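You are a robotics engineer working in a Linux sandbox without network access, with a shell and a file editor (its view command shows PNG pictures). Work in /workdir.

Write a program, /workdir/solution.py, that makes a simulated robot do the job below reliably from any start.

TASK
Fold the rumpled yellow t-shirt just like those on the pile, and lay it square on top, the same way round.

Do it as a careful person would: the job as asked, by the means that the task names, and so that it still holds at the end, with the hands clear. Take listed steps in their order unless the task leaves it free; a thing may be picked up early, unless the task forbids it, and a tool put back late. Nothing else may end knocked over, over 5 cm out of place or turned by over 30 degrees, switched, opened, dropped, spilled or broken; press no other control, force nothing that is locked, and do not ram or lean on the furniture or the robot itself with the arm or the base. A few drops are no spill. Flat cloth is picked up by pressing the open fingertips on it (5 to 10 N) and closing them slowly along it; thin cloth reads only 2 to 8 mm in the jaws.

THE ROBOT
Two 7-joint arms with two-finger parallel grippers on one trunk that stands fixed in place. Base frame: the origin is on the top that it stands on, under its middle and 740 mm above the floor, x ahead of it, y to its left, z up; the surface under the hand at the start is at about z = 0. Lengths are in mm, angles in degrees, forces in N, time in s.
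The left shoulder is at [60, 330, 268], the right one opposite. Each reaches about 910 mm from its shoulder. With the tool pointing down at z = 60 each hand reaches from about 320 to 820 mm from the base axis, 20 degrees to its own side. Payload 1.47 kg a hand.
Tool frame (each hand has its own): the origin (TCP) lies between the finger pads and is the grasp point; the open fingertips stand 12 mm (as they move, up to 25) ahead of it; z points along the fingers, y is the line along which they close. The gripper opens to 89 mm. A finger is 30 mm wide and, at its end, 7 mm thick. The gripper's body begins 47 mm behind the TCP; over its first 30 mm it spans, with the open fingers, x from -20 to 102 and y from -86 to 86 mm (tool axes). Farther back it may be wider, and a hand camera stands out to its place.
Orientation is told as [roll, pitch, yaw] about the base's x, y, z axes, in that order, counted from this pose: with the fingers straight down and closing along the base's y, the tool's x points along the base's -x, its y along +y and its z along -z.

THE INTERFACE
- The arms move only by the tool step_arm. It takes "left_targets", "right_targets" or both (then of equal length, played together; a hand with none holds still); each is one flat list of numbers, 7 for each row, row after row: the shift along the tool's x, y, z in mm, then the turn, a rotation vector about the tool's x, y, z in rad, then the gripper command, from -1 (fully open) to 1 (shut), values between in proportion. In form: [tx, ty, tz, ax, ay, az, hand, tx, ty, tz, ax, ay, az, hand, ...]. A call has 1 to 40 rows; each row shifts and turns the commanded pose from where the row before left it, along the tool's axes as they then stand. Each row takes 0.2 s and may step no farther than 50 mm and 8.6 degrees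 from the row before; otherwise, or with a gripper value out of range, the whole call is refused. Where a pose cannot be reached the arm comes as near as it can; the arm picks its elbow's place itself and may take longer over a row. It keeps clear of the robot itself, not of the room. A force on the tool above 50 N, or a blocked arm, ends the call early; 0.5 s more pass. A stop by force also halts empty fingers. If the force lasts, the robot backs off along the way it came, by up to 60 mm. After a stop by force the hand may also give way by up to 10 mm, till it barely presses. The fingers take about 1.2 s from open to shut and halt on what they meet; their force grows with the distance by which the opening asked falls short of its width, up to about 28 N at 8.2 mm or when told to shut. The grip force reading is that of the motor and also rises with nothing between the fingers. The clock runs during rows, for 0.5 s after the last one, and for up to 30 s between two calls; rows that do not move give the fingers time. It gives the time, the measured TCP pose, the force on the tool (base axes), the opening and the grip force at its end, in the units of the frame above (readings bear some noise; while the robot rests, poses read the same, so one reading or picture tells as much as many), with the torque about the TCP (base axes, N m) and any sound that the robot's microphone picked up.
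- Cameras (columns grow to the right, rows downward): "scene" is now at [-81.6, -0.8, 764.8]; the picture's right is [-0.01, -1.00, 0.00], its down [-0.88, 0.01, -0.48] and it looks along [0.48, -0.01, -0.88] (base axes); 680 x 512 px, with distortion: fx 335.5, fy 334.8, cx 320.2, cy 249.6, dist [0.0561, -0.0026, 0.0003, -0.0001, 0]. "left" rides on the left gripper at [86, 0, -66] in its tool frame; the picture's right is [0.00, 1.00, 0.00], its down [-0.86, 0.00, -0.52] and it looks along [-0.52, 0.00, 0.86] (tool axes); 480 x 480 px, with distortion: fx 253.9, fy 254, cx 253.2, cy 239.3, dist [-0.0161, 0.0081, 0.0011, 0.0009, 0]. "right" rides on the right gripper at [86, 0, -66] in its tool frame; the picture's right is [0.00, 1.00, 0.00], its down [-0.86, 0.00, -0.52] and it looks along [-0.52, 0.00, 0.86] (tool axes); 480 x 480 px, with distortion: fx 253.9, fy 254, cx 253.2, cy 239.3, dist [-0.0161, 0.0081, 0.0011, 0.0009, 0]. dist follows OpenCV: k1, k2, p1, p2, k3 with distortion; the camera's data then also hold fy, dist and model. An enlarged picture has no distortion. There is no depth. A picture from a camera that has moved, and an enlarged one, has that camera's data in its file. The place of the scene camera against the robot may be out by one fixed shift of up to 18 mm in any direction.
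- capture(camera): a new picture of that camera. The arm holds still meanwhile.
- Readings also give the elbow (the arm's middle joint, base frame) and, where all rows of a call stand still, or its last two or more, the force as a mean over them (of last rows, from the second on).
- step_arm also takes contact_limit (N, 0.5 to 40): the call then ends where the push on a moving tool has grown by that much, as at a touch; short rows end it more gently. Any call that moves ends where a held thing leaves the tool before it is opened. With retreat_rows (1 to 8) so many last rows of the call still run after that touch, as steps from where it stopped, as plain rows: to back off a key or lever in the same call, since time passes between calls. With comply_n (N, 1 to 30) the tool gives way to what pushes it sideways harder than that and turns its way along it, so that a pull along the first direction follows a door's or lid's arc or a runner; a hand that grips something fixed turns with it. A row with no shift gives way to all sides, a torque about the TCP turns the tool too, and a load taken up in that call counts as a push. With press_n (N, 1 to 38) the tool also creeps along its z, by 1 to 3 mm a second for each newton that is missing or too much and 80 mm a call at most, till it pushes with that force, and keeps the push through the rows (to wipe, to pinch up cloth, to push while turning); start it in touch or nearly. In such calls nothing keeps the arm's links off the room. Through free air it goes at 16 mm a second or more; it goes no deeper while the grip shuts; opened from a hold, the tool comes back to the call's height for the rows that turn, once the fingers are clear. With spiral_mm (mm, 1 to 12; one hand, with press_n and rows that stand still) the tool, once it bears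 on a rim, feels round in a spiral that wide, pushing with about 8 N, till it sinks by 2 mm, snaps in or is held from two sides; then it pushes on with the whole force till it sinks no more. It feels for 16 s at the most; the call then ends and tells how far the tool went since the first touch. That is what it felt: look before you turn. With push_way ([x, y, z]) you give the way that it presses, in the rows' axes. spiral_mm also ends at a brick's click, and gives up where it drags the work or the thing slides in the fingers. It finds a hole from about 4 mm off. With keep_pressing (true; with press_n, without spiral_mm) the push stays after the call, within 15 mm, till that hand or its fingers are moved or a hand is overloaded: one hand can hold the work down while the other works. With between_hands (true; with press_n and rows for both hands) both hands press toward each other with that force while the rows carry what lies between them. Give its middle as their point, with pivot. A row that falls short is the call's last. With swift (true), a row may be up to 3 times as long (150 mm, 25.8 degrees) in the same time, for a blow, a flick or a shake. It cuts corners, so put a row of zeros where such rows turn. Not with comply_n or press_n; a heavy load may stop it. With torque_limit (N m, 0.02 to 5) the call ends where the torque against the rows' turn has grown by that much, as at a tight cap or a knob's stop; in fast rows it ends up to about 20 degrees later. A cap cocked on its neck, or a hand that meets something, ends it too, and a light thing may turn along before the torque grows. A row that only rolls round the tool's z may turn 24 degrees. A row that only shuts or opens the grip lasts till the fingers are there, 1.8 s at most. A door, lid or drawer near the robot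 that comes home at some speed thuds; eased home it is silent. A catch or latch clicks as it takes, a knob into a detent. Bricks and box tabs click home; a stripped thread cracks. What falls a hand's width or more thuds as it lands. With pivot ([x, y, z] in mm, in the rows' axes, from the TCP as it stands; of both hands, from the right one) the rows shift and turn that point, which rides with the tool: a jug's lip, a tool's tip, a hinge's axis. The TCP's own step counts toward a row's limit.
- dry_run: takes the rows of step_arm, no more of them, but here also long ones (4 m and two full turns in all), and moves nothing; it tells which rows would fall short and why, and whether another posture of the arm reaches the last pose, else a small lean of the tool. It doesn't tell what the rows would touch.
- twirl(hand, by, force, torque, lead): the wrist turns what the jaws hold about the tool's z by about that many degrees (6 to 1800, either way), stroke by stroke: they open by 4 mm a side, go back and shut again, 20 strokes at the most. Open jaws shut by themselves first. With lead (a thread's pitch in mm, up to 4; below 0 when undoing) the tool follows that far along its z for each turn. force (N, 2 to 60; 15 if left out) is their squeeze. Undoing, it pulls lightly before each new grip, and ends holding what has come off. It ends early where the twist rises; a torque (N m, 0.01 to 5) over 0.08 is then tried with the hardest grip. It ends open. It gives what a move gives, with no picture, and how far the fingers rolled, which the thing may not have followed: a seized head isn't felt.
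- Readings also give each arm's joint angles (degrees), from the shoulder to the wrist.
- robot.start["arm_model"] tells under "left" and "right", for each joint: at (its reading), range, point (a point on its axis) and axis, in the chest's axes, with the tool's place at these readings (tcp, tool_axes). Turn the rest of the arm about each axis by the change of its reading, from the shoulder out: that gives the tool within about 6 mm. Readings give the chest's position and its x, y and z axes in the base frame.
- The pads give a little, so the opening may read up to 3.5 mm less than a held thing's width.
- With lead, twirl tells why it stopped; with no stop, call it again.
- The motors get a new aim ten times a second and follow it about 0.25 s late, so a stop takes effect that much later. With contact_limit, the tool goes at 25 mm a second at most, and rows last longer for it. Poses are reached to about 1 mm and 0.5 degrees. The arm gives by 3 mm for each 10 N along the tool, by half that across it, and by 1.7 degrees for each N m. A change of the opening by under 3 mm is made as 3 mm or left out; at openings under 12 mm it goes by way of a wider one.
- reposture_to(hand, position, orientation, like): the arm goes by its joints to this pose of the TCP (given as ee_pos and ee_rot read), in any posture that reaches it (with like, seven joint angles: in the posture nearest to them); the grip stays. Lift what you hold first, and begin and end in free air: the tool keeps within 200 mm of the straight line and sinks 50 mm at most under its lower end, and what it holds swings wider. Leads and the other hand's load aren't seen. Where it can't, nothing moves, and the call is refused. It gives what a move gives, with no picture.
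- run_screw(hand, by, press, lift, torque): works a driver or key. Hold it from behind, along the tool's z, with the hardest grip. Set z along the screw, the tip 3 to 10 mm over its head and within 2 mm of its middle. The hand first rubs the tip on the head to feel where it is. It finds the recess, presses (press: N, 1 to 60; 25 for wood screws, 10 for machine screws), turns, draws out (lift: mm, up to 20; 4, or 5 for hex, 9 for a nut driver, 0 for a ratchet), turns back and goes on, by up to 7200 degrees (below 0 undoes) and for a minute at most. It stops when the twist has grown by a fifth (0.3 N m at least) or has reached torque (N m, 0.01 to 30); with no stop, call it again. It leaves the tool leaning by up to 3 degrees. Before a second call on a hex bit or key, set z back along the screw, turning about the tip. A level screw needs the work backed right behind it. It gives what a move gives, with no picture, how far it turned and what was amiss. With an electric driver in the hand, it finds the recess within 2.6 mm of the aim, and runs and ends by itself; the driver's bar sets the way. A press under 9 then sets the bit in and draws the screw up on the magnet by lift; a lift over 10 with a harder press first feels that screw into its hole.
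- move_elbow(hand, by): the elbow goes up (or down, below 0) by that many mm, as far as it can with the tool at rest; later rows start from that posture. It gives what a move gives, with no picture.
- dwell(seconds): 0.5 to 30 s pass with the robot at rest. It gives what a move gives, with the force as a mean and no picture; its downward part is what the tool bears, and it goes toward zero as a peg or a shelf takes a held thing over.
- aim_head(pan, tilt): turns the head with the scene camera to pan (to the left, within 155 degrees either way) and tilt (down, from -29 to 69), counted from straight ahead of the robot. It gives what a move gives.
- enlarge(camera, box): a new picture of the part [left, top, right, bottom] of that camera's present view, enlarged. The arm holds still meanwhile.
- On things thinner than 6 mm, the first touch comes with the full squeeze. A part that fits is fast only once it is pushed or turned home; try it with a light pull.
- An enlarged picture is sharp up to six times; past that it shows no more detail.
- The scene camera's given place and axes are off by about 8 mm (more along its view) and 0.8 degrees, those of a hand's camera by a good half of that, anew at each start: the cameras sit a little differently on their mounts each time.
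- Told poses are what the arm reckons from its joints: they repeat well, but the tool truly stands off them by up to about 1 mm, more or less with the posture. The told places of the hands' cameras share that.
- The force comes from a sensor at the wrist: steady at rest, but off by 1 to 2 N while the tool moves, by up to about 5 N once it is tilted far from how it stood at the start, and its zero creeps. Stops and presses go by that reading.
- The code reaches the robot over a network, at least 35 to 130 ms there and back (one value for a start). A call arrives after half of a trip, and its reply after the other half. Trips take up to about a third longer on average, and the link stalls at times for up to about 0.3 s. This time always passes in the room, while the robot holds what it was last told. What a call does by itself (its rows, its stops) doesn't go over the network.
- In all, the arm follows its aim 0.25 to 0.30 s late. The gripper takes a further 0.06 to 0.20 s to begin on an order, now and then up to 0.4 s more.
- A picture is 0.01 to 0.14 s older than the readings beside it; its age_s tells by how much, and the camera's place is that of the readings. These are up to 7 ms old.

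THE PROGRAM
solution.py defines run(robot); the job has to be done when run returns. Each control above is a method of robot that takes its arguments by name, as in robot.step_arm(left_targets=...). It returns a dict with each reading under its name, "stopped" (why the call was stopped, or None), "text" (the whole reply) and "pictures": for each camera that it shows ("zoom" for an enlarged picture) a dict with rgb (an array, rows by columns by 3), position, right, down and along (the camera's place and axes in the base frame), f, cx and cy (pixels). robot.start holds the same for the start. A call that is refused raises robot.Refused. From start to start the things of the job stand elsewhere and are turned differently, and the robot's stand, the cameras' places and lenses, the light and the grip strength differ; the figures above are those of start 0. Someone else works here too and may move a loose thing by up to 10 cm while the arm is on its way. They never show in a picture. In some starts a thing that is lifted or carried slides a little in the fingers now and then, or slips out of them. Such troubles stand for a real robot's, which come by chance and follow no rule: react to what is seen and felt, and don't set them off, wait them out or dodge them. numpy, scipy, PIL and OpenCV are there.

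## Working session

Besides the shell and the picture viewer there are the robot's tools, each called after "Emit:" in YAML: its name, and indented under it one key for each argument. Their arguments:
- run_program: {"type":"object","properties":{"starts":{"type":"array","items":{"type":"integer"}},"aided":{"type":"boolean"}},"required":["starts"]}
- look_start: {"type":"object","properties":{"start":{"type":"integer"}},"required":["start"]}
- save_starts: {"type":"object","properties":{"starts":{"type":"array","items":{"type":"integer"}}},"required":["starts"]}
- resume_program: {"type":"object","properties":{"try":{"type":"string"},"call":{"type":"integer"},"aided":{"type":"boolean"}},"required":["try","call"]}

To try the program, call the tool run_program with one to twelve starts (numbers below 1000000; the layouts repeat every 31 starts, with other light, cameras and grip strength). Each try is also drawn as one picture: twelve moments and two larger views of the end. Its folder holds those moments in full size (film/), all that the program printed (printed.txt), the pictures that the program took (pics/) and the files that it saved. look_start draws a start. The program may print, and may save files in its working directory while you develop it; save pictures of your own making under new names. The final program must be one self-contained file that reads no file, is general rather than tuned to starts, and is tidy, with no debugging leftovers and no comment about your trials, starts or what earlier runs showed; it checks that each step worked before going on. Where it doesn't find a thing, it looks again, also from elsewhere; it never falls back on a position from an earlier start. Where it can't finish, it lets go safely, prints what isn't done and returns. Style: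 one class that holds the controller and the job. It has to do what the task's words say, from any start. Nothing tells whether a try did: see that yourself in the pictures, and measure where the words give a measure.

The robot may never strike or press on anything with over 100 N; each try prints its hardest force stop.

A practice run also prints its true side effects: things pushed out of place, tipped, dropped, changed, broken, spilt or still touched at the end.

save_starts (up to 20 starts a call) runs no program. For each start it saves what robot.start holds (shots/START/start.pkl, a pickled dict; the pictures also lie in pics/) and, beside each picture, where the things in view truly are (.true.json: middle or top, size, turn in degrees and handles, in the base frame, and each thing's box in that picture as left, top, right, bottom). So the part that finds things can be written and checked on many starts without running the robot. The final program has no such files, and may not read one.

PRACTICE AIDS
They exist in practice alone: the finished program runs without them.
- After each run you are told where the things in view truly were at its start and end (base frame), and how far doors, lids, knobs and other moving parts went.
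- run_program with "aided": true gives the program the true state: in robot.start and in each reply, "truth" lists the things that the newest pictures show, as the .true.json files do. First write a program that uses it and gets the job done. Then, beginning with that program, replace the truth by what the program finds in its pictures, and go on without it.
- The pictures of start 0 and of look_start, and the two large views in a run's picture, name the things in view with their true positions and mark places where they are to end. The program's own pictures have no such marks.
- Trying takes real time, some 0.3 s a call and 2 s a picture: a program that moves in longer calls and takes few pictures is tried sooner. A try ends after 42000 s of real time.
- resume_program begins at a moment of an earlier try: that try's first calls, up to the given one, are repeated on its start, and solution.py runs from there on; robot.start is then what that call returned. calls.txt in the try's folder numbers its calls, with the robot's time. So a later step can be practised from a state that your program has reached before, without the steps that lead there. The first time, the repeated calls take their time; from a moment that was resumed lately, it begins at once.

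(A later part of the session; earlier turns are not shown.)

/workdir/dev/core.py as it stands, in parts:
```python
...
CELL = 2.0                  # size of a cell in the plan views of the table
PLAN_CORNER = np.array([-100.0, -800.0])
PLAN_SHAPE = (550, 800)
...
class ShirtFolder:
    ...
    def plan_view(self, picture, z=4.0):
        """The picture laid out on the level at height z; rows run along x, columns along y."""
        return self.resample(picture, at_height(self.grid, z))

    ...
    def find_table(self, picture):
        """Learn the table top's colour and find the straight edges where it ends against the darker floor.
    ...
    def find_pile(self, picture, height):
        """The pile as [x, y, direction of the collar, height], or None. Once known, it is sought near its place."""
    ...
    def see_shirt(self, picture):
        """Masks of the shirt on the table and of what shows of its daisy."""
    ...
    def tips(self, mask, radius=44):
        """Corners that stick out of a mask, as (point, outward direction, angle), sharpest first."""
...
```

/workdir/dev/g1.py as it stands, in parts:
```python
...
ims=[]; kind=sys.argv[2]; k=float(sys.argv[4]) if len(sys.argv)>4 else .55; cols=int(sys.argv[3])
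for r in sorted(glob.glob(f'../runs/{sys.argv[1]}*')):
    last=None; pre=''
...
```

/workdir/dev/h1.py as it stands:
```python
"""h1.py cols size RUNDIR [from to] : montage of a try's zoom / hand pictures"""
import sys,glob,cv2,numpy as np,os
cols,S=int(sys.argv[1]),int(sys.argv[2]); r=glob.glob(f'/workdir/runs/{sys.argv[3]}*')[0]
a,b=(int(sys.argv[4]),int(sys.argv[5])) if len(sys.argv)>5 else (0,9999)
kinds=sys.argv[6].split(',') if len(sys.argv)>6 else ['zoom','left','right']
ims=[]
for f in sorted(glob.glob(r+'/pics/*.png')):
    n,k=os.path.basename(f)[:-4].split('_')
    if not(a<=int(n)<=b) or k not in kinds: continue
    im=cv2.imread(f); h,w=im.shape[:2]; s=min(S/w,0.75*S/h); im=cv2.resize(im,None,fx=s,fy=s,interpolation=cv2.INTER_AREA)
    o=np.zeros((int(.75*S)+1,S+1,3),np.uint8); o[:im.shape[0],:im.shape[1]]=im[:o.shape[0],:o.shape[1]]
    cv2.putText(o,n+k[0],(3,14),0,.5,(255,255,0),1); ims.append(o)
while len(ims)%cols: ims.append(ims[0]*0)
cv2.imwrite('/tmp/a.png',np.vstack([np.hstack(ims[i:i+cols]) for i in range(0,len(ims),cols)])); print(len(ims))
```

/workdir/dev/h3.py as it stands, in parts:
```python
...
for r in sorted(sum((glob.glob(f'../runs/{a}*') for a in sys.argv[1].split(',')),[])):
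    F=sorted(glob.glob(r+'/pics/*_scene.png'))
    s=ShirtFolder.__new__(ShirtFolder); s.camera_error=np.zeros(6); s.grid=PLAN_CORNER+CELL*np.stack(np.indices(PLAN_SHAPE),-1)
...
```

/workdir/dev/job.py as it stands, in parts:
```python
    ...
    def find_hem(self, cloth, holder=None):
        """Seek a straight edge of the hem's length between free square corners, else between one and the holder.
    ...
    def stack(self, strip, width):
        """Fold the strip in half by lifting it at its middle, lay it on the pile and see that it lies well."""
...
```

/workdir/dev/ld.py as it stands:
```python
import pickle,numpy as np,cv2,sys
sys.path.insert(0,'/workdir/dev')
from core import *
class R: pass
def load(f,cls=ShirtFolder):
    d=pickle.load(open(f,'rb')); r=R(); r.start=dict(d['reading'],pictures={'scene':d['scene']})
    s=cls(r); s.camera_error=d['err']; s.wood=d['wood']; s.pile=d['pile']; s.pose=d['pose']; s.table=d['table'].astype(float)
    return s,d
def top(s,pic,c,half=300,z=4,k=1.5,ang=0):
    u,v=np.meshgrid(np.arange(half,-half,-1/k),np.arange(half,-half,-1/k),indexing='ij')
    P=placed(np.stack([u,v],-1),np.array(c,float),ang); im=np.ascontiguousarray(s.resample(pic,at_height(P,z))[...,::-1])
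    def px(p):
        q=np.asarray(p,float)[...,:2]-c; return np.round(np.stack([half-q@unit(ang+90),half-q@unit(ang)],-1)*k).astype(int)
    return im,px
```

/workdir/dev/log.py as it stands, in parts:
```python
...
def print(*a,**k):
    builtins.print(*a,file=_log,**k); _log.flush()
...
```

Emit:
run_program:
  starts: [396,397,398,399,400,401,402,403,404,405,406,407]

```text
start 396: the program ran to its end; ended at 189 s after 89 calls; force stops 0; side effects: none; picture: runs/029_start396/film.png
truly, at the start (base frame, mm): daisy t-shirt middle [314.0, 23.0, 26.0], its own corners (two of the hem, then the upper outer ends) [[333.0, 19.0, 1.0], [291.0, 71.0, 1.0], [265.0, 104.0, 5.0], [390.0, -41.0, 1.0]], the middle of its top edge [298.0, 137.0, 1.0], 24% lying open; folded daisy t-shirt middle [321.0, -415.0, 52.0], turned -106.0 degrees; folded daisy t-shirt middle [326.0, -416.0, 31.0], turned -105.0 degrees; folded daisy t-shirt middle [319.0, -419.0, 10.0], turned -107.0 degrees
truly, at the end (base frame, mm): daisy t-shirt middle [313.0, -409.0, 76.0], its own corners (two of the hem, then the upper outer ends) [[439.0, -372.0, 73.0], [384.0, -441.0, 78.0], [364.0, -392.0, 77.0], [371.0, -425.0, 80.0]], the middle of its top edge [419.0, -445.0, 64.0], 27% lying open; folded daisy t-shirt middle [321.0, -415.0, 52.0], turned -106.0 degrees; folded daisy t-shirt middle [326.0, -416.0, 31.0], turned -105.0 degrees; folded daisy t-shirt middle [319.0, -419.0, 10.0], turned -107.0 degrees

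start 397: the program ran to its end; ended at 254 s after 110 calls; force stops 0; side effects: none; picture: runs/029_start397/film.png
truly, at the start (base frame, mm): daisy t-shirt middle [323.0, -15.0, 26.0], its own corners (two of the hem, then the upper outer ends) [[339.0, -26.0, 1.0], [322.0, 39.0, 1.0], [311.0, 80.0, 5.0], [366.0, -104.0, 1.0]], the middle of its top edge [355.0, 96.0, 1.0], 24% lying open; folded daisy t-shirt middle [331.0, -249.0, 52.0], turned -77.0 degrees; folded daisy t-shirt middle [337.0, -240.0, 31.0], turned -75.0 degrees; folded daisy t-shirt middle [333.0, -245.0, 10.0], turned -78.0 degrees
truly, at the end (base frame, mm): daisy t-shirt middle [323.0, -251.0, 74.0], its own corners (two of the hem, then the upper outer ends) [[377.0, -198.0, 74.0], [422.0, -259.0, 65.0], [376.0, -201.0, 83.0], [384.0, -246.0, 81.0]], the middle of its top edge [427.0, -227.0, 64.0], 27% lying open; folded daisy t-shirt middle [331.0, -249.0, 52.0], turned -77.0 degrees; folded daisy t-shirt middle [337.0, -240.0, 31.0], turned -75.0 degrees; folded daisy t-shirt middle [333.0, -245.0, 10.0], turned -78.0 degrees

start 398: the program ran to its end; ended at 514 s after 217 calls; force stops 0; side effects: none; picture: runs/029_start398/film.png
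truly, at the start (base frame, mm): daisy t-shirt middle [199.0, -32.0, 26.0], its own corners (two of the hem, then the upper outer ends) [[216.0, -40.0, 1.0], [184.0, 19.0, 1.0], [164.0, 56.0, 5.0], [262.0, -108.0, 1.0]], the middle of its top edge [203.0, 82.0, 1.0], 24% lying open; folded daisy t-shirt middle [293.0, -505.0, 52.0], turned -71.0 degrees; folded daisy t-shirt middle [296.0, -500.0, 31.0], turned -70.0 degrees; folded daisy t-shirt middle [294.0, -506.0, 10.0], turned -73.0 degrees
truly, at the end (base frame, mm): daisy t-shirt middle [282.0, -511.0, 77.0], its own corners (two of the hem, then the upper outer ends) [[352.0, -430.0, 69.0], [368.0, -517.0, 70.0], [312.0, -465.0, 78.0], [349.0, -484.0, 79.0]], the middle of its top edge [388.0, -486.0, 64.0], 27% lying open; folded daisy t-shirt middle [292.0, -505.0, 52.0], turned -71.0 degrees; folded daisy t-shirt middle [296.0, -500.0, 31.0], turned -70.0 degrees; folded daisy t-shirt middle [294.0, -506.0, 10.0], turned -73.0 degrees
Starting over: stopped in row 3 (right hand): the held thing left the tool; the commanded pose is now the measured one.
Starting over: the same grips keep coming back.

start 399: the program ran to its end; ended at 906 s after 355 calls; force stops 0; side effects: none; picture: runs/029_start399/film.png
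truly, at the start (base frame, mm): daisy t-shirt middle [271.0, 116.0, 26.0], its own corners (two of the hem, then the upper outer ends) [[285.0, 104.0, 1.0], [274.0, 170.0, 1.0], [267.0, 211.0, 5.0], [305.0, 24.0, 1.0]], the middle of its top edge [313.0, 223.0, 1.0], 24% lying open; folded daisy t-shirt middle [380.0, -116.0, 52.0], turned -100.0 degrees; folded daisy t-shirt middle [386.0, -119.0, 31.0], turned -99.0 degrees; folded daisy t-shirt middle [379.0, -123.0, 10.0], turned -102.0 degrees
truly, at the end (base frame, mm): daisy t-shirt middle [373.0, -112.0, 76.0], its own corners (two of the hem, then the upper outer ends) [[483.0, -76.0, 65.0], [432.0, -153.0, 75.0], [434.0, -76.0, 88.0], [429.0, -143.0, 83.0]], the middle of its top edge [479.0, -110.0, 64.0], 25% lying open; folded daisy t-shirt middle [382.0, -118.0, 52.0], turned -98.0 degrees; folded daisy t-shirt middle [387.0, -119.0, 31.0], turned -98.0 degrees; folded daisy t-shirt middle [380.0, -126.0, 10.0], turned -100.0 degrees
Starting over: the same grips keep coming back.
Starting over: the same grips keep coming back.
Starting over: the shirt does not come to lie flat.

start 400: the program ran to its end; ended at 550 s after 238 calls; force stops 0; side effects: none; picture: runs/029_start400/film.png
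truly, at the start (base frame, mm): daisy t-shirt middle [370.0, -27.0, 26.0], its own corners (two of the hem, then the upper outer ends) [[384.0, -40.0, 1.0], [376.0, 26.0, 1.0], [370.0, 68.0, 5.0], [402.0, -120.0, 1.0]], the middle of its top edge [415.0, 79.0, 1.0], 24% lying open; folded daisy t-shirt middle [403.0, -310.0, 52.0], turned -78.0 degrees; folded daisy t-shirt middle [409.0, -299.0, 31.0], turned -77.0 degrees; folded daisy t-shirt middle [405.0, -306.0, 10.0], turned -80.0 degrees
truly, at the end (base frame, mm): daisy t-shirt middle [392.0, -312.0, 76.0], its own corners (two of the hem, then the upper outer ends) [[486.0, -247.0, 67.0], [466.0, -330.0, 75.0], [434.0, -293.0, 84.0], [411.0, -270.0, 80.0]], the middle of its top edge [495.0, -304.0, 64.0], 25% lying open; folded daisy t-shirt middle [403.0, -310.0, 52.0], turned -78.0 degrees; folded daisy t-shirt middle [409.0, -299.0, 31.0], turned -77.0 degrees; folded daisy t-shirt middle [405.0, -306.0, 10.0], turned -80.0 degrees
Starting over: the shirt does not lie square on the pile.

start 401: the program ran to its end; ended at 276 s after 111 calls; force stops 0; side effects: none; picture: runs/029_start401/film.png
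truly, at the start (base frame, mm): daisy t-shirt middle [280.0, 131.0, 26.0], its own corners (two of the hem, then the upper outer ends) [[296.0, 122.0, 1.0], [271.0, 184.0, 1.0], [255.0, 223.0, 5.0], [334.0, 48.0, 1.0]], the middle of its top edge [297.0, 245.0, 1.0], 24% lying open; folded daisy t-shirt middle [399.0, -183.0, 52.0], turned -94.0 degrees; folded daisy t-shirt middle [405.0, -180.0, 31.0], turned -92.0 degrees; folded daisy t-shirt middle [398.0, -188.0, 10.0], turned -95.0 degrees
truly, at the end (base frame, mm): daisy t-shirt middle [390.0, -184.0, 76.0], its own corners (two of the hem, then the upper outer ends) [[469.0, -149.0, 79.0], [463.0, -188.0, 75.0], [455.0, -159.0, 84.0], [451.0, -189.0, 77.0]], the middle of its top edge [500.0, -189.0, 64.0], 28% lying open; folded daisy t-shirt middle [400.0, -184.0, 52.0], turned -94.0 degrees; folded daisy t-shirt middle [405.0, -180.0, 31.0], turned -93.0 degrees; folded daisy t-shirt middle [399.0, -188.0, 10.0], turned -95.0 degrees

start 402: the program ran to its end; ended at 191 s after 90 calls; force stops 0; side effects: none; picture: runs/029_start402/film.png
truly, at the start (base frame, mm): daisy t-shirt middle [351.0, 123.0, 26.0], its own corners (two of the hem, then the upper outer ends) [[370.0, 122.0, 1.0], [320.0, 166.0, 1.0], [288.0, 194.0, 5.0], [436.0, 73.0, 1.0]], the middle of its top edge [316.0, 232.0, 1.0], 24% lying open; folded daisy t-shirt middle [367.0, -325.0, 52.0], turned -63.0 degrees; folded daisy t-shirt middle [369.0, -323.0, 31.0], turned -61.0 degrees; folded daisy t-shirt middle [368.0, -331.0, 10.0], turned -64.0 degrees
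truly, at the end (base frame, mm): daisy t-shirt middle [356.0, -333.0, 76.0], its own corners (two of the hem, then the upper outer ends) [[433.0, -276.0, 74.0], [474.0, -334.0, 67.0], [389.0, -278.0, 79.0], [380.0, -293.0, 75.0]], the middle of its top edge [453.0, -288.0, 65.0], 27% lying open; folded daisy t-shirt middle [367.0, -326.0, 52.0], turned -63.0 degrees; folded daisy t-shirt middle [369.0, -323.0, 31.0], turned -62.0 degrees; folded daisy t-shirt middle [367.0, -331.0, 10.0], turned -64.0 degrees

start 403: the program ran to its end; ended at 193 s after 94 calls; force stops 0; side effects: none; picture: runs/029_start403/film.png
truly, at the start (base frame, mm): daisy t-shirt middle [276.0, -11.0, 26.0], its own corners (two of the hem, then the upper outer ends) [[295.0, -12.0, 1.0], [245.0, 32.0, 1.0], [213.0, 60.0, 5.0], [361.0, -61.0, 1.0]], the middle of its top edge [240.0, 98.0, 1.0], 24% lying open; folded daisy t-shirt middle [280.0, -265.0, 52.0], turned -119.0 degrees; folded daisy t-shirt middle [285.0, -259.0, 31.0], turned -118.0 degrees; folded daisy t-shirt middle [277.0, -262.0, 10.0], turned -121.0 degrees
truly, at the end (base frame, mm): daisy t-shirt middle [272.0, -258.0, 76.0], its own corners (two of the hem, then the upper outer ends) [[364.0, -252.0, 78.0], [304.0, -317.0, 68.0], [343.0, -257.0, 89.0], [317.0, -309.0, 71.0]], the middle of its top edge [376.0, -310.0, 64.0], 28% lying open; folded daisy t-shirt middle [280.0, -264.0, 52.0], turned -119.0 degrees; folded daisy t-shirt middle [285.0, -259.0, 31.0], turned -118.0 degrees; folded daisy t-shirt middle [277.0, -262.0, 10.0], turned -121.0 degrees

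start 404: the program ran to its end; ended at 305 s after 146 calls; force stops 0; side effects: none; picture: runs/029_start404/film.png
truly, at the start (base frame, mm): daisy t-shirt middle [190.0, -10.0, 26.0], its own corners (two of the hem, then the upper outer ends) [[208.0, -5.0, 1.0], [148.0, 23.0, 1.0], [109.0, 41.0, 5.0], [286.0, -33.0, 1.0]], the middle of its top edge [125.0, 85.0, 1.0], 23% lying open; folded daisy t-shirt middle [518.0, -266.0, 52.0], turned -22.0 degrees; folded daisy t-shirt middle [518.0, -262.0, 31.0], turned -20.0 degrees; folded daisy t-shirt middle [521.0, -268.0, 10.0], turned -23.0 degrees
truly, at the end (base frame, mm): daisy t-shirt middle [514.0, -275.0, 75.0], its own corners (two of the hem, then the upper outer ends) [[505.0, -173.0, 67.0], [613.0, -202.0, 67.0], [479.0, -210.0, 85.0], [555.0, -218.0, 76.0]], the middle of its top edge [572.0, -186.0, 64.0], 27% lying open; folded daisy t-shirt middle [518.0, -266.0, 52.0], turned -21.0 degrees; folded daisy t-shirt middle [518.0, -262.0, 31.0], turned -20.0 degrees; folded daisy t-shirt middle [521.0, -268.0, 10.0], turned -23.0 degrees
Starting over: a hand did not get to its place.

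start 405: the program ran to its end; ended at 200 s after 90 calls; force stops 0; side effects: none; picture: runs/029_start405/film.png
truly, at the start (base frame, mm): daisy t-shirt middle [269.0, 145.0, 26.0], its own corners (two of the hem, then the upper outer ends) [[285.0, 133.0, 1.0], [268.0, 198.0, 1.0], [257.0, 239.0, 5.0], [312.0, 56.0, 1.0]], the middle of its top edge [301.0, 255.0, 1.0], 24% lying open; folded daisy t-shirt middle [302.0, -238.0, 52.0], turned -59.0 degrees; folded daisy t-shirt middle [303.0, -235.0, 31.0], turned -58.0 degrees; folded daisy t-shirt middle [302.0, -243.0, 10.0], turned -61.0 degrees
truly, at the end (base frame, mm): daisy t-shirt middle [290.0, -246.0, 77.0], its own corners (two of the hem, then the upper outer ends) [[352.0, -145.0, 67.0], [374.0, -240.0, 70.0], [309.0, -188.0, 75.0], [324.0, -247.0, 73.0]], the middle of its top edge [383.0, -182.0, 65.0], 27% lying open; folded daisy t-shirt middle [302.0, -238.0, 52.0], turned -59.0 degrees; folded daisy t-shirt middle [303.0, -235.0, 31.0], turned -58.0 degrees; folded daisy t-shirt middle [302.0, -243.0, 10.0], turned -61.0 degrees

start 406: the program ran to its end; ended at 196 s after 94 calls; force stops 0; side effects: none; picture: runs/029_start406/film.png
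truly, at the start (base frame, mm): daisy t-shirt middle [295.0, -15.0, 26.0], its own corners (two of the hem, then the upper outer ends) [[313.0, -21.0, 1.0], [277.0, 35.0, 1.0], [253.0, 71.0, 5.0], [364.0, -86.0, 1.0]], the middle of its top edge [290.0, 100.0, 1.0], 24% lying open; folded daisy t-shirt middle [302.0, -350.0, 52.0], turned -87.0 degrees; folded daisy t-shirt middle [309.0, -342.0, 31.0], turned -86.0 degrees; folded daisy t-shirt middle [304.0, -350.0, 10.0], turned -88.0 degrees
truly, at the end (base frame, mm): daisy t-shirt middle [291.0, -349.0, 77.0], its own corners (two of the hem, then the upper outer ends) [[369.0, -300.0, 68.0], [366.0, -417.0, 64.0], [350.0, -313.0, 78.0], [332.0, -360.0, 76.0]], the middle of its top edge [402.0, -337.0, 64.0], 28% lying open; folded daisy t-shirt middle [301.0, -350.0, 52.0], turned -87.0 degrees; folded daisy t-shirt middle [309.0, -342.0, 31.0], turned -86.0 degrees; folded daisy t-shirt middle [304.0, -350.0, 10.0], turned -88.0 degrees

start 407: the program ran to its end; ended at 291 s after 125 calls; force stops 0; side effects: none; picture: runs/029_start407/film.png
truly, at the start (base frame, mm): daisy t-shirt middle [327.0, 125.0, 26.0], its own corners (two of the hem, then the upper outer ends) [[345.0, 122.0, 1.0], [300.0, 171.0, 1.0], [270.0, 201.0, 5.0], [407.0, 68.0, 1.0]], the middle of its top edge [300.0, 237.0, 1.0], 24% lying open; folded daisy t-shirt middle [274.0, -212.0, 52.0], turned -94.0 degrees; folded daisy t-shirt middle [280.0, -210.0, 31.0], turned -93.0 degrees; folded daisy t-shirt middle [274.0, -218.0, 10.0], turned -96.0 degrees
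truly, at the end (base frame, mm): daisy t-shirt middle [261.0, -211.0, 75.0], its own corners (two of the hem, then the upper outer ends) [[349.0, -167.0, 74.0], [332.0, -236.0, 67.0], [312.0, -164.0, 78.0], [324.0, -223.0, 75.0]], the middle of its top edge [370.0, -224.0, 64.0], 28% lying open; folded daisy t-shirt middle [274.0, -212.0, 52.0], turned -94.0 degrees; folded daisy t-shirt middle [280.0, -210.0, 31.0], turned -93.0 degrees; folded daisy t-shirt middle [274.0, -218.0, 10.0], turned -96.0 degrees
```

```bash
cd /workdir/dev; cat >> piles.txt <<'EOF'
396 321 -415 -106
397 331 -249 -77
398 292 -505 -71
399 382 -118 -98
400 403 -310 -78
401 400 -184 -94
402 367 -326 -63
403 280 -264 -119
404 518 -266 -21
405 302 -238 -59
406 301 -350 -87
407 274 -212 -94
EOF
python3 h2.py 4 1.25 029 all
```

```text
396 110_right.png ok [1 2 5 2 ] [5 5 4 ] [  1 -11 ]
397 135_left.png ok [ 1 3 4 10 ] [3 9 7 ] [ 2 -8 ]
398 249_right.png ok [-7 5 1 8 ] [4 4 5 ] [ 3 -9 ]
399 397_right.png ok [-3 5 4 -5 ] [5 6 5 ] [ 7 16 ]
400 144_right.png BAD [ 2 2 0 22 ] [ 3 5 16 ] [ 2 -4 ]
400 274_right.png ok [-5 2 -6 6 ] [ 2 7 10 ] [-2 0 ]
401 135_right.png ok [ 2 4 -1 8 ] [5 4 4 ] [ 7 -5 ]
402 112_right.png ok [-6 6 -8 10 ] [4 2 8 ] [ -0 -10 ]
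403 116_left.png ok [2 4 5 8 ] [4 5 8 ] [ 7 -1 ]
404 170_right.png ok [-2 4 4 11 ] [ 4 11 10 ] [  2 -14 ]
405 111_left.png ok [ 0 2 -1 4 ] [2 4 4 ] [ 3 -8 ]
406 115_right.png ok [2 0 2 6 ] [3 4 5 ] [ 6 -6 ]
407 153_left.png ok [-5 11 6 9 ] [ 6 10 7 ] [  2 -14 ]
```

View /tmp/a.png

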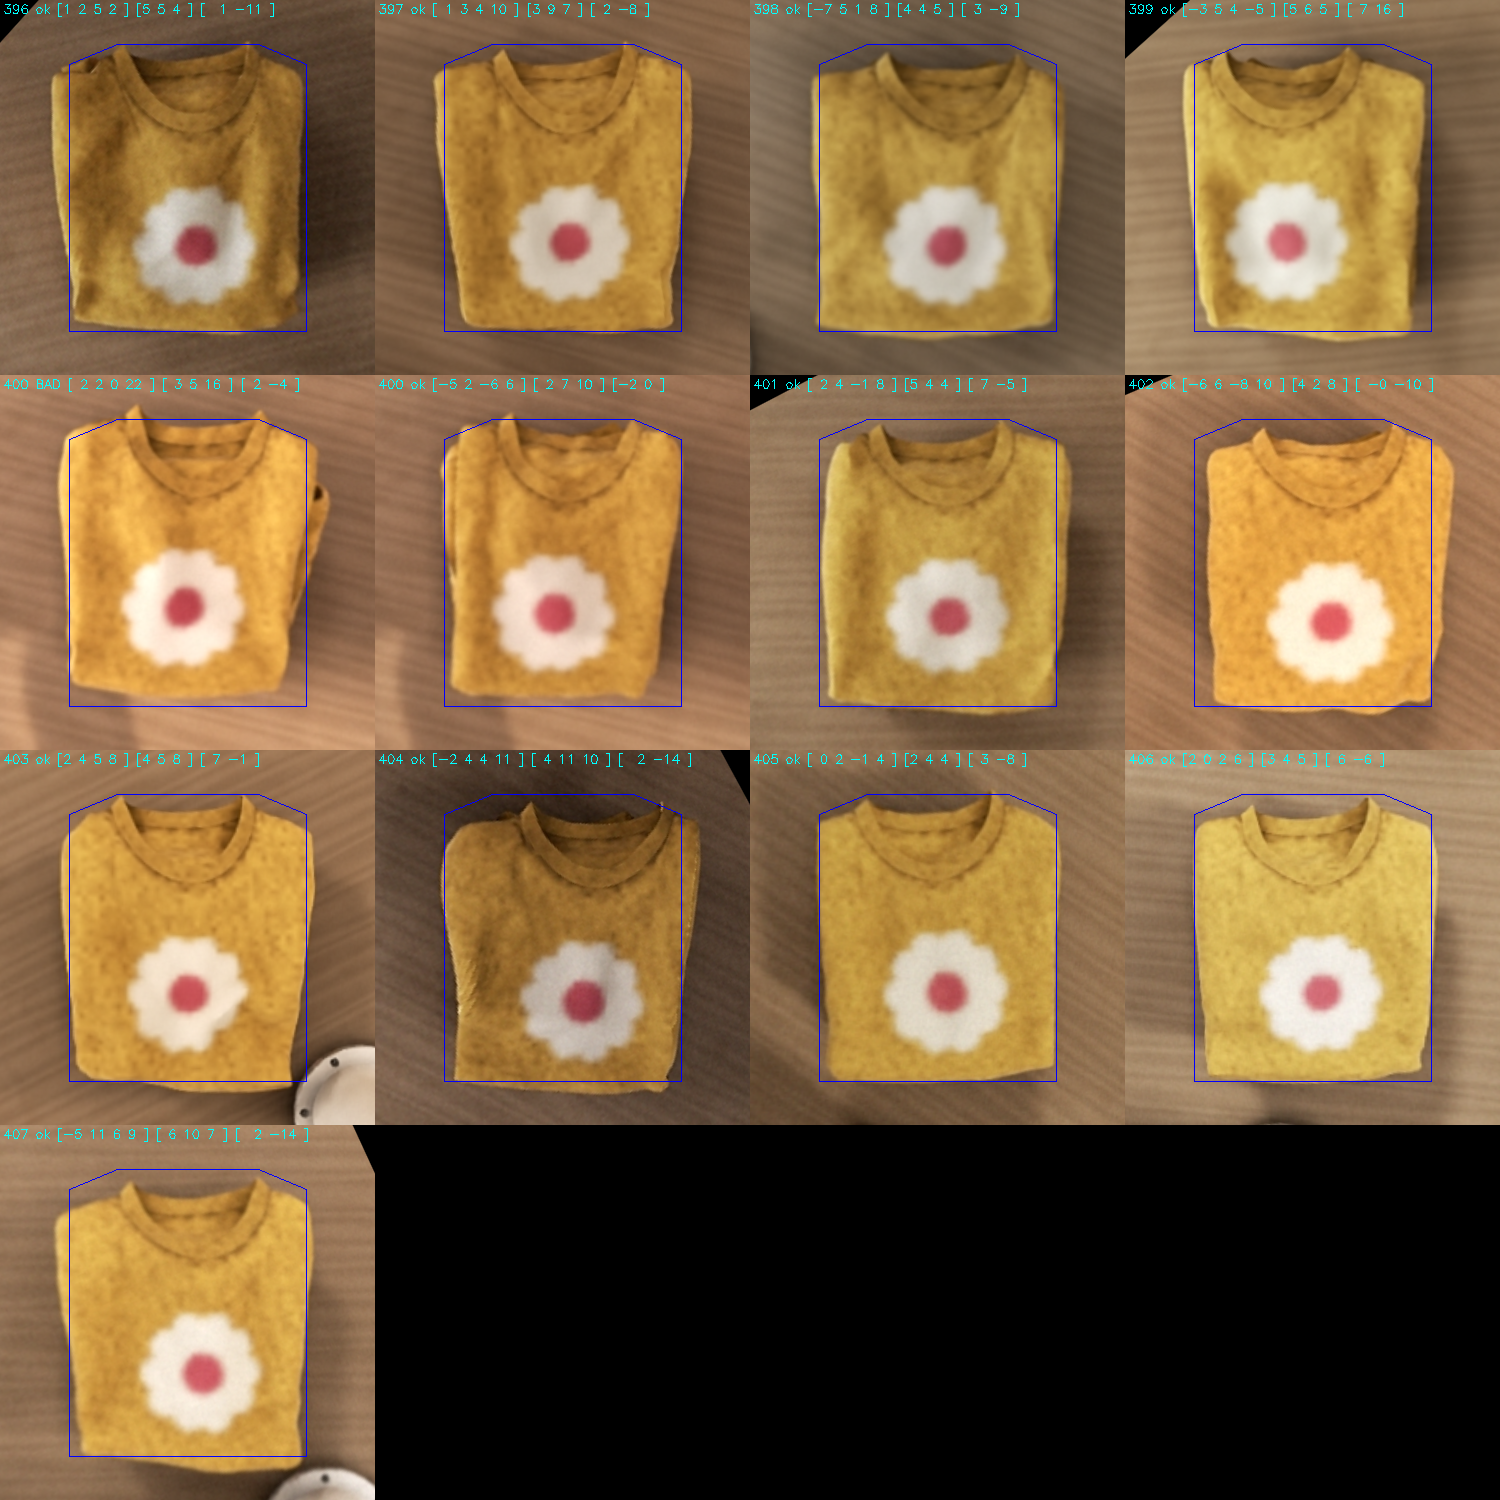

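```bash
cd /workdir/dev; ls ../runs/029_start399/film; python3 - <<'EOF'
import cv2
print(cv2.imread('/workdir/runs/029_start399/film.png').shape)
EOF
python3 h1.py 7 270 029_start399 14 230 zoom
```

```text
00_0s.png
01_19s.png
02_64s.png
03_136s.png
04_200s.png
05_264s.png
06_379s.png
07_484s.png
08_630s.png
09_726s.png
10_814s.png
11_906s.png
(1000, 1280, 3)
42
```

View /tmp/a.png

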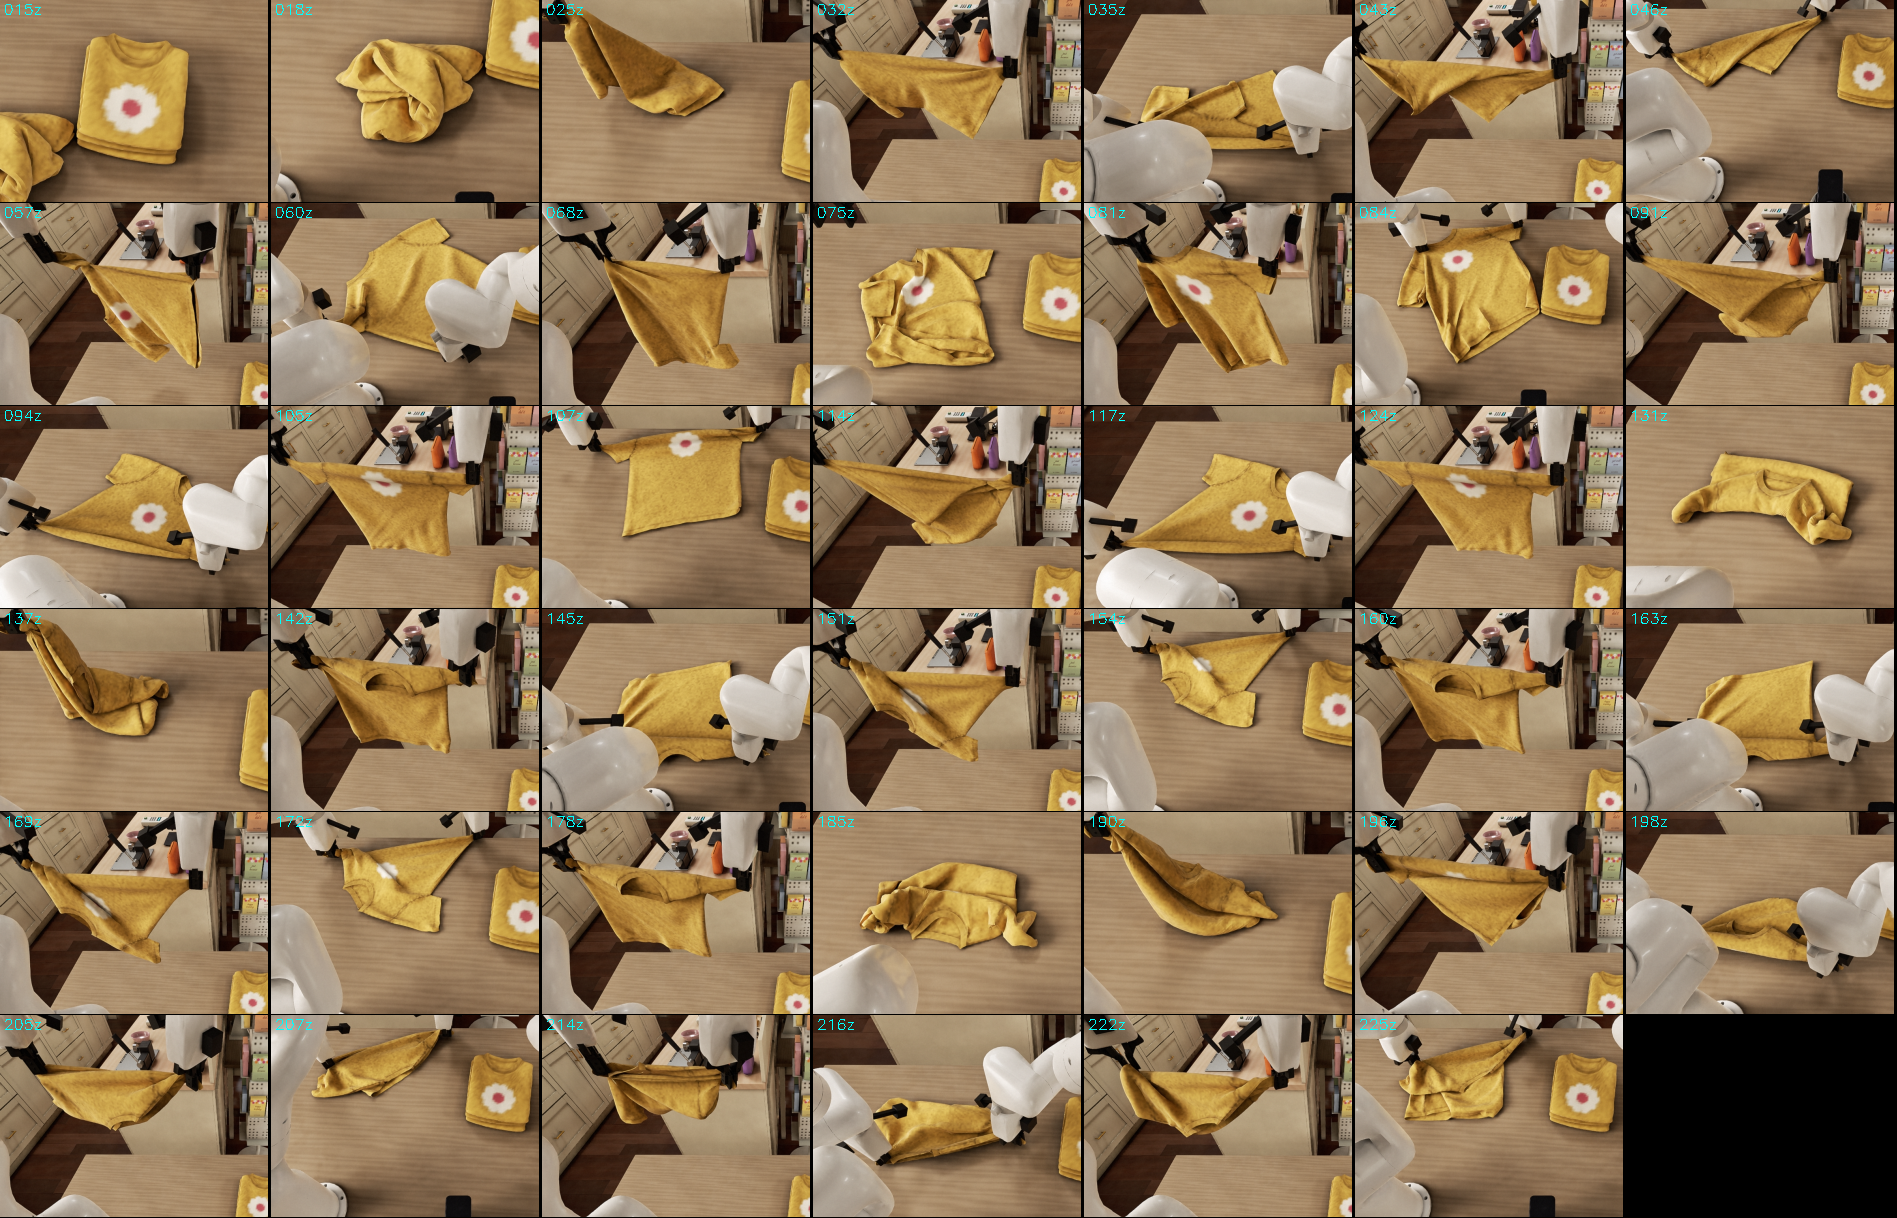

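View /workdir/runs/029_start399/film.png

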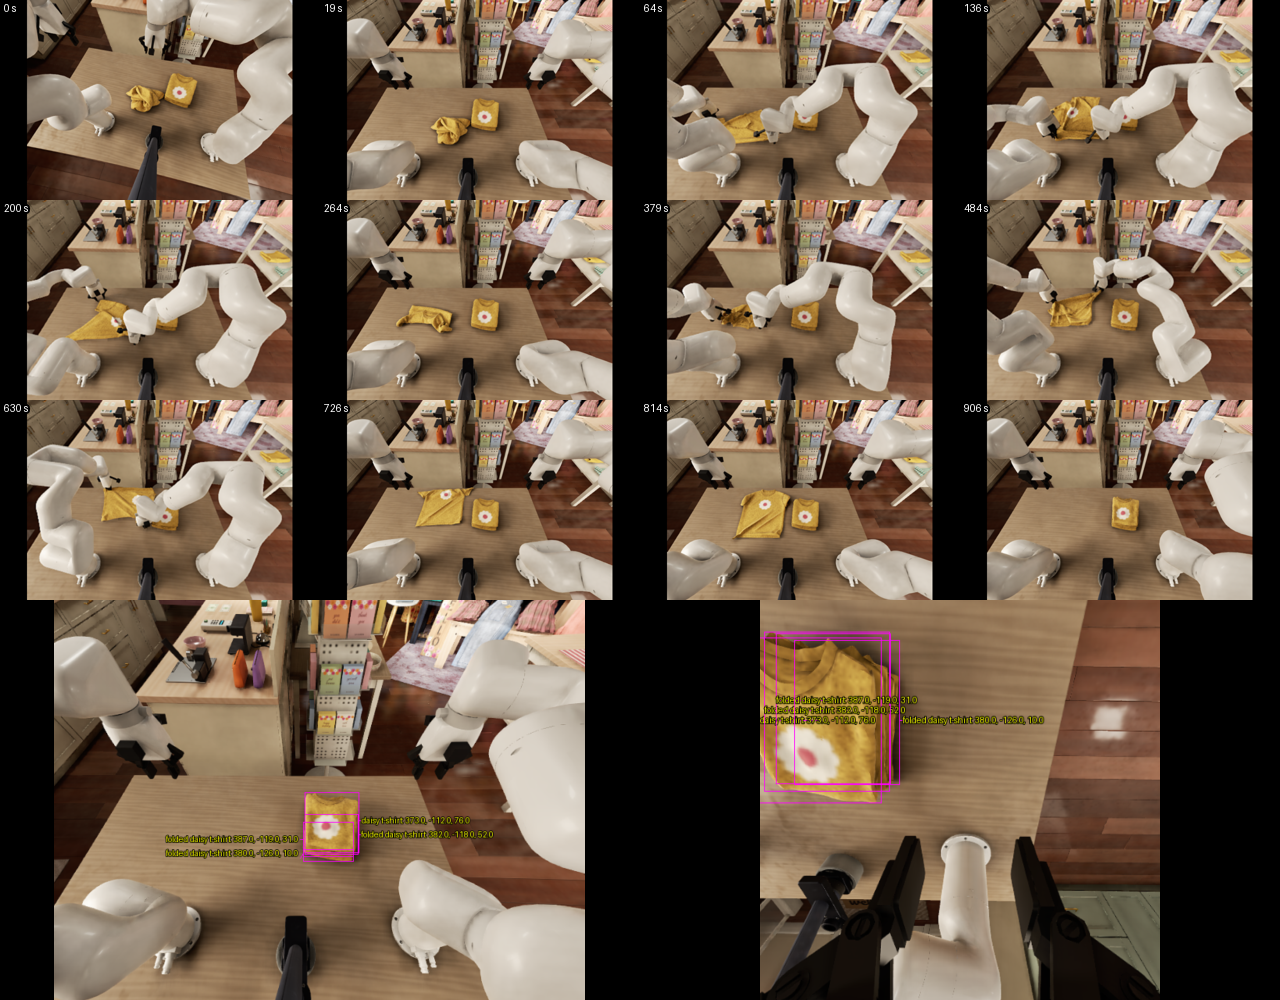

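```bash
cd /workdir/dev; cat > h4.py <<'EOF'
"""h4.py RUN_start n... : tips and hem flaws in zoom pictures of an unaided try (arms ignored)"""
import sys,glob,json,numpy as np,cv2
exec(open('core.py').read()+open('job.py').read())
def pic(f):
    d=json.load(open(f[:-4]+'.json')); d['rgb']=cv2.imread(f)[...,::-1].copy(); return d
r=glob.glob(f'../runs/{sys.argv[1]}*')[0]; st=r.split('start')[1]
P={l.split()[0]:np.array(l.split()[1:],float) for l in open('piles.txt')}; x,y,a=P[st][:3]
s=ShirtFolder.__new__(ShirtFolder); s.camera_error=np.zeros(6); s.grid=PLAN_CORNER+CELL*np.stack(np.indices(PLAN_SHAPE),-1)
s.scene=pic(sorted(glob.glob(r+'/pics/*_scene.png'))[1]); s.find_table(s.scene); s.pile=None
s.pile=s.find_pile(s.scene,55); s.hidden=lambda z=4:np.zeros(PLAN_SHAPE,bool); s.holds=lambda h:False
ims=[]
for n in sys.argv[2:]:
    p=pic(f'{r}/pics/{int(n):03d}_zoom.png'); cloth,_=s.see_shirt(p); T=s.tips(cloth)
    print(n,[(t[0].round().tolist(),round(float(t[1])),round(t[2])) for t in T])
    s.note=lambda *w: w[3].max()<2.5 and print('   ',w[1],w[2],w[3]); print('  ->',s.find_hem(cloth) is not None); del s.note
    im=s.plan_view(p)[...,::-1].copy()
    for t in T:
        c=tuple(int(v) for v in ((t[0]-PLAN_CORNER)/CELL)[::-1]); cv2.circle(im,c,3,(255,0,0),-1)
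    c=((s.grid[cloth].mean(0)-PLAN_CORNER)/CELL).astype(int); im=cv2.copyMakeBorder(im,200,200,200,200,0)[c[0]+40:c[0]+360,c[1]+40:c[1]+360][::-1,::-1]
    im=cv2.resize(im,(440,440)); cv2.putText(im,n,(3,14),0,.5,(255,255,0),1); ims.append(im)
while len(ims)%4: ims.append(ims[0]*0)
cv2.imwrite('/tmp/a.png',np.vstack([np.hstack(ims[i:i+4]) for i in range(0,len(ims),4)]))
EOF
python3 h4.py 029_start399 84 107 145 163; cp /tmp/a.png /tmp/b.png; python3 h1.py 7 270 029_start399 230 380 zoom; cp /tmp/a.png /tmp/c.png; python3 h1.py 7 270 029_start398 14 230 zoom
```

```text
84 [([510.0, 414.0], 45, 99), ([608.0, 74.0], -54, 104), ([602.0, 310.0], 40, 113), ([158.0, 218.0], 163, 115), ([320.0, 416.0], 131, 120), ([280.0, 26.0], -117, 133), ([558.0, 78.0], -119, 136), ([536.0, 370.0], 41, 142)]
    [608.  74.] [602. 310.] [2.25 0.86 0.56]
  -> False
107 [([578.0, 520.0], 66, 62), ([278.0, 368.0], 144, 96), ([628.0, 24.0], -80, 113), ([510.0, 450.0], 162, 127), ([344.0, 78.0], -128, 135)]
  -> False
145 [([206.0, 108.0], -98, 22), ([178.0, 358.0], 159, 62), ([494.0, 218.0], -37, 88), ([274.0, 476.0], 134, 111), ([202.0, 158.0], -133, 114), ([418.0, 504.0], 51, 127), ([318.0, 502.0], 118, 135), ([428.0, 206.0], -100, 135), ([446.0, 450.0], 18, 151)]
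    [206. 108.] [178. 358.] [1.76 1.21 1.44]
    [494. 218.] [202. 158.] [0.31 1.84 0.52]
    [274. 476.] [202. 158.] [0.56 2.33 0.71]
  -> False
163 [([494.0, 242.0], -32, 86), ([208.0, 152.0], -122, 92), ([298.0, 526.0], 128, 107), ([304.0, 212.0], -111, 116), ([400.0, 532.0], 73, 125), ([202.0, 358.0], 151, 137)]
    [494. 242.] [208. 152.] [0.26 1.93 0.3 ]
  -> False
35
42
```

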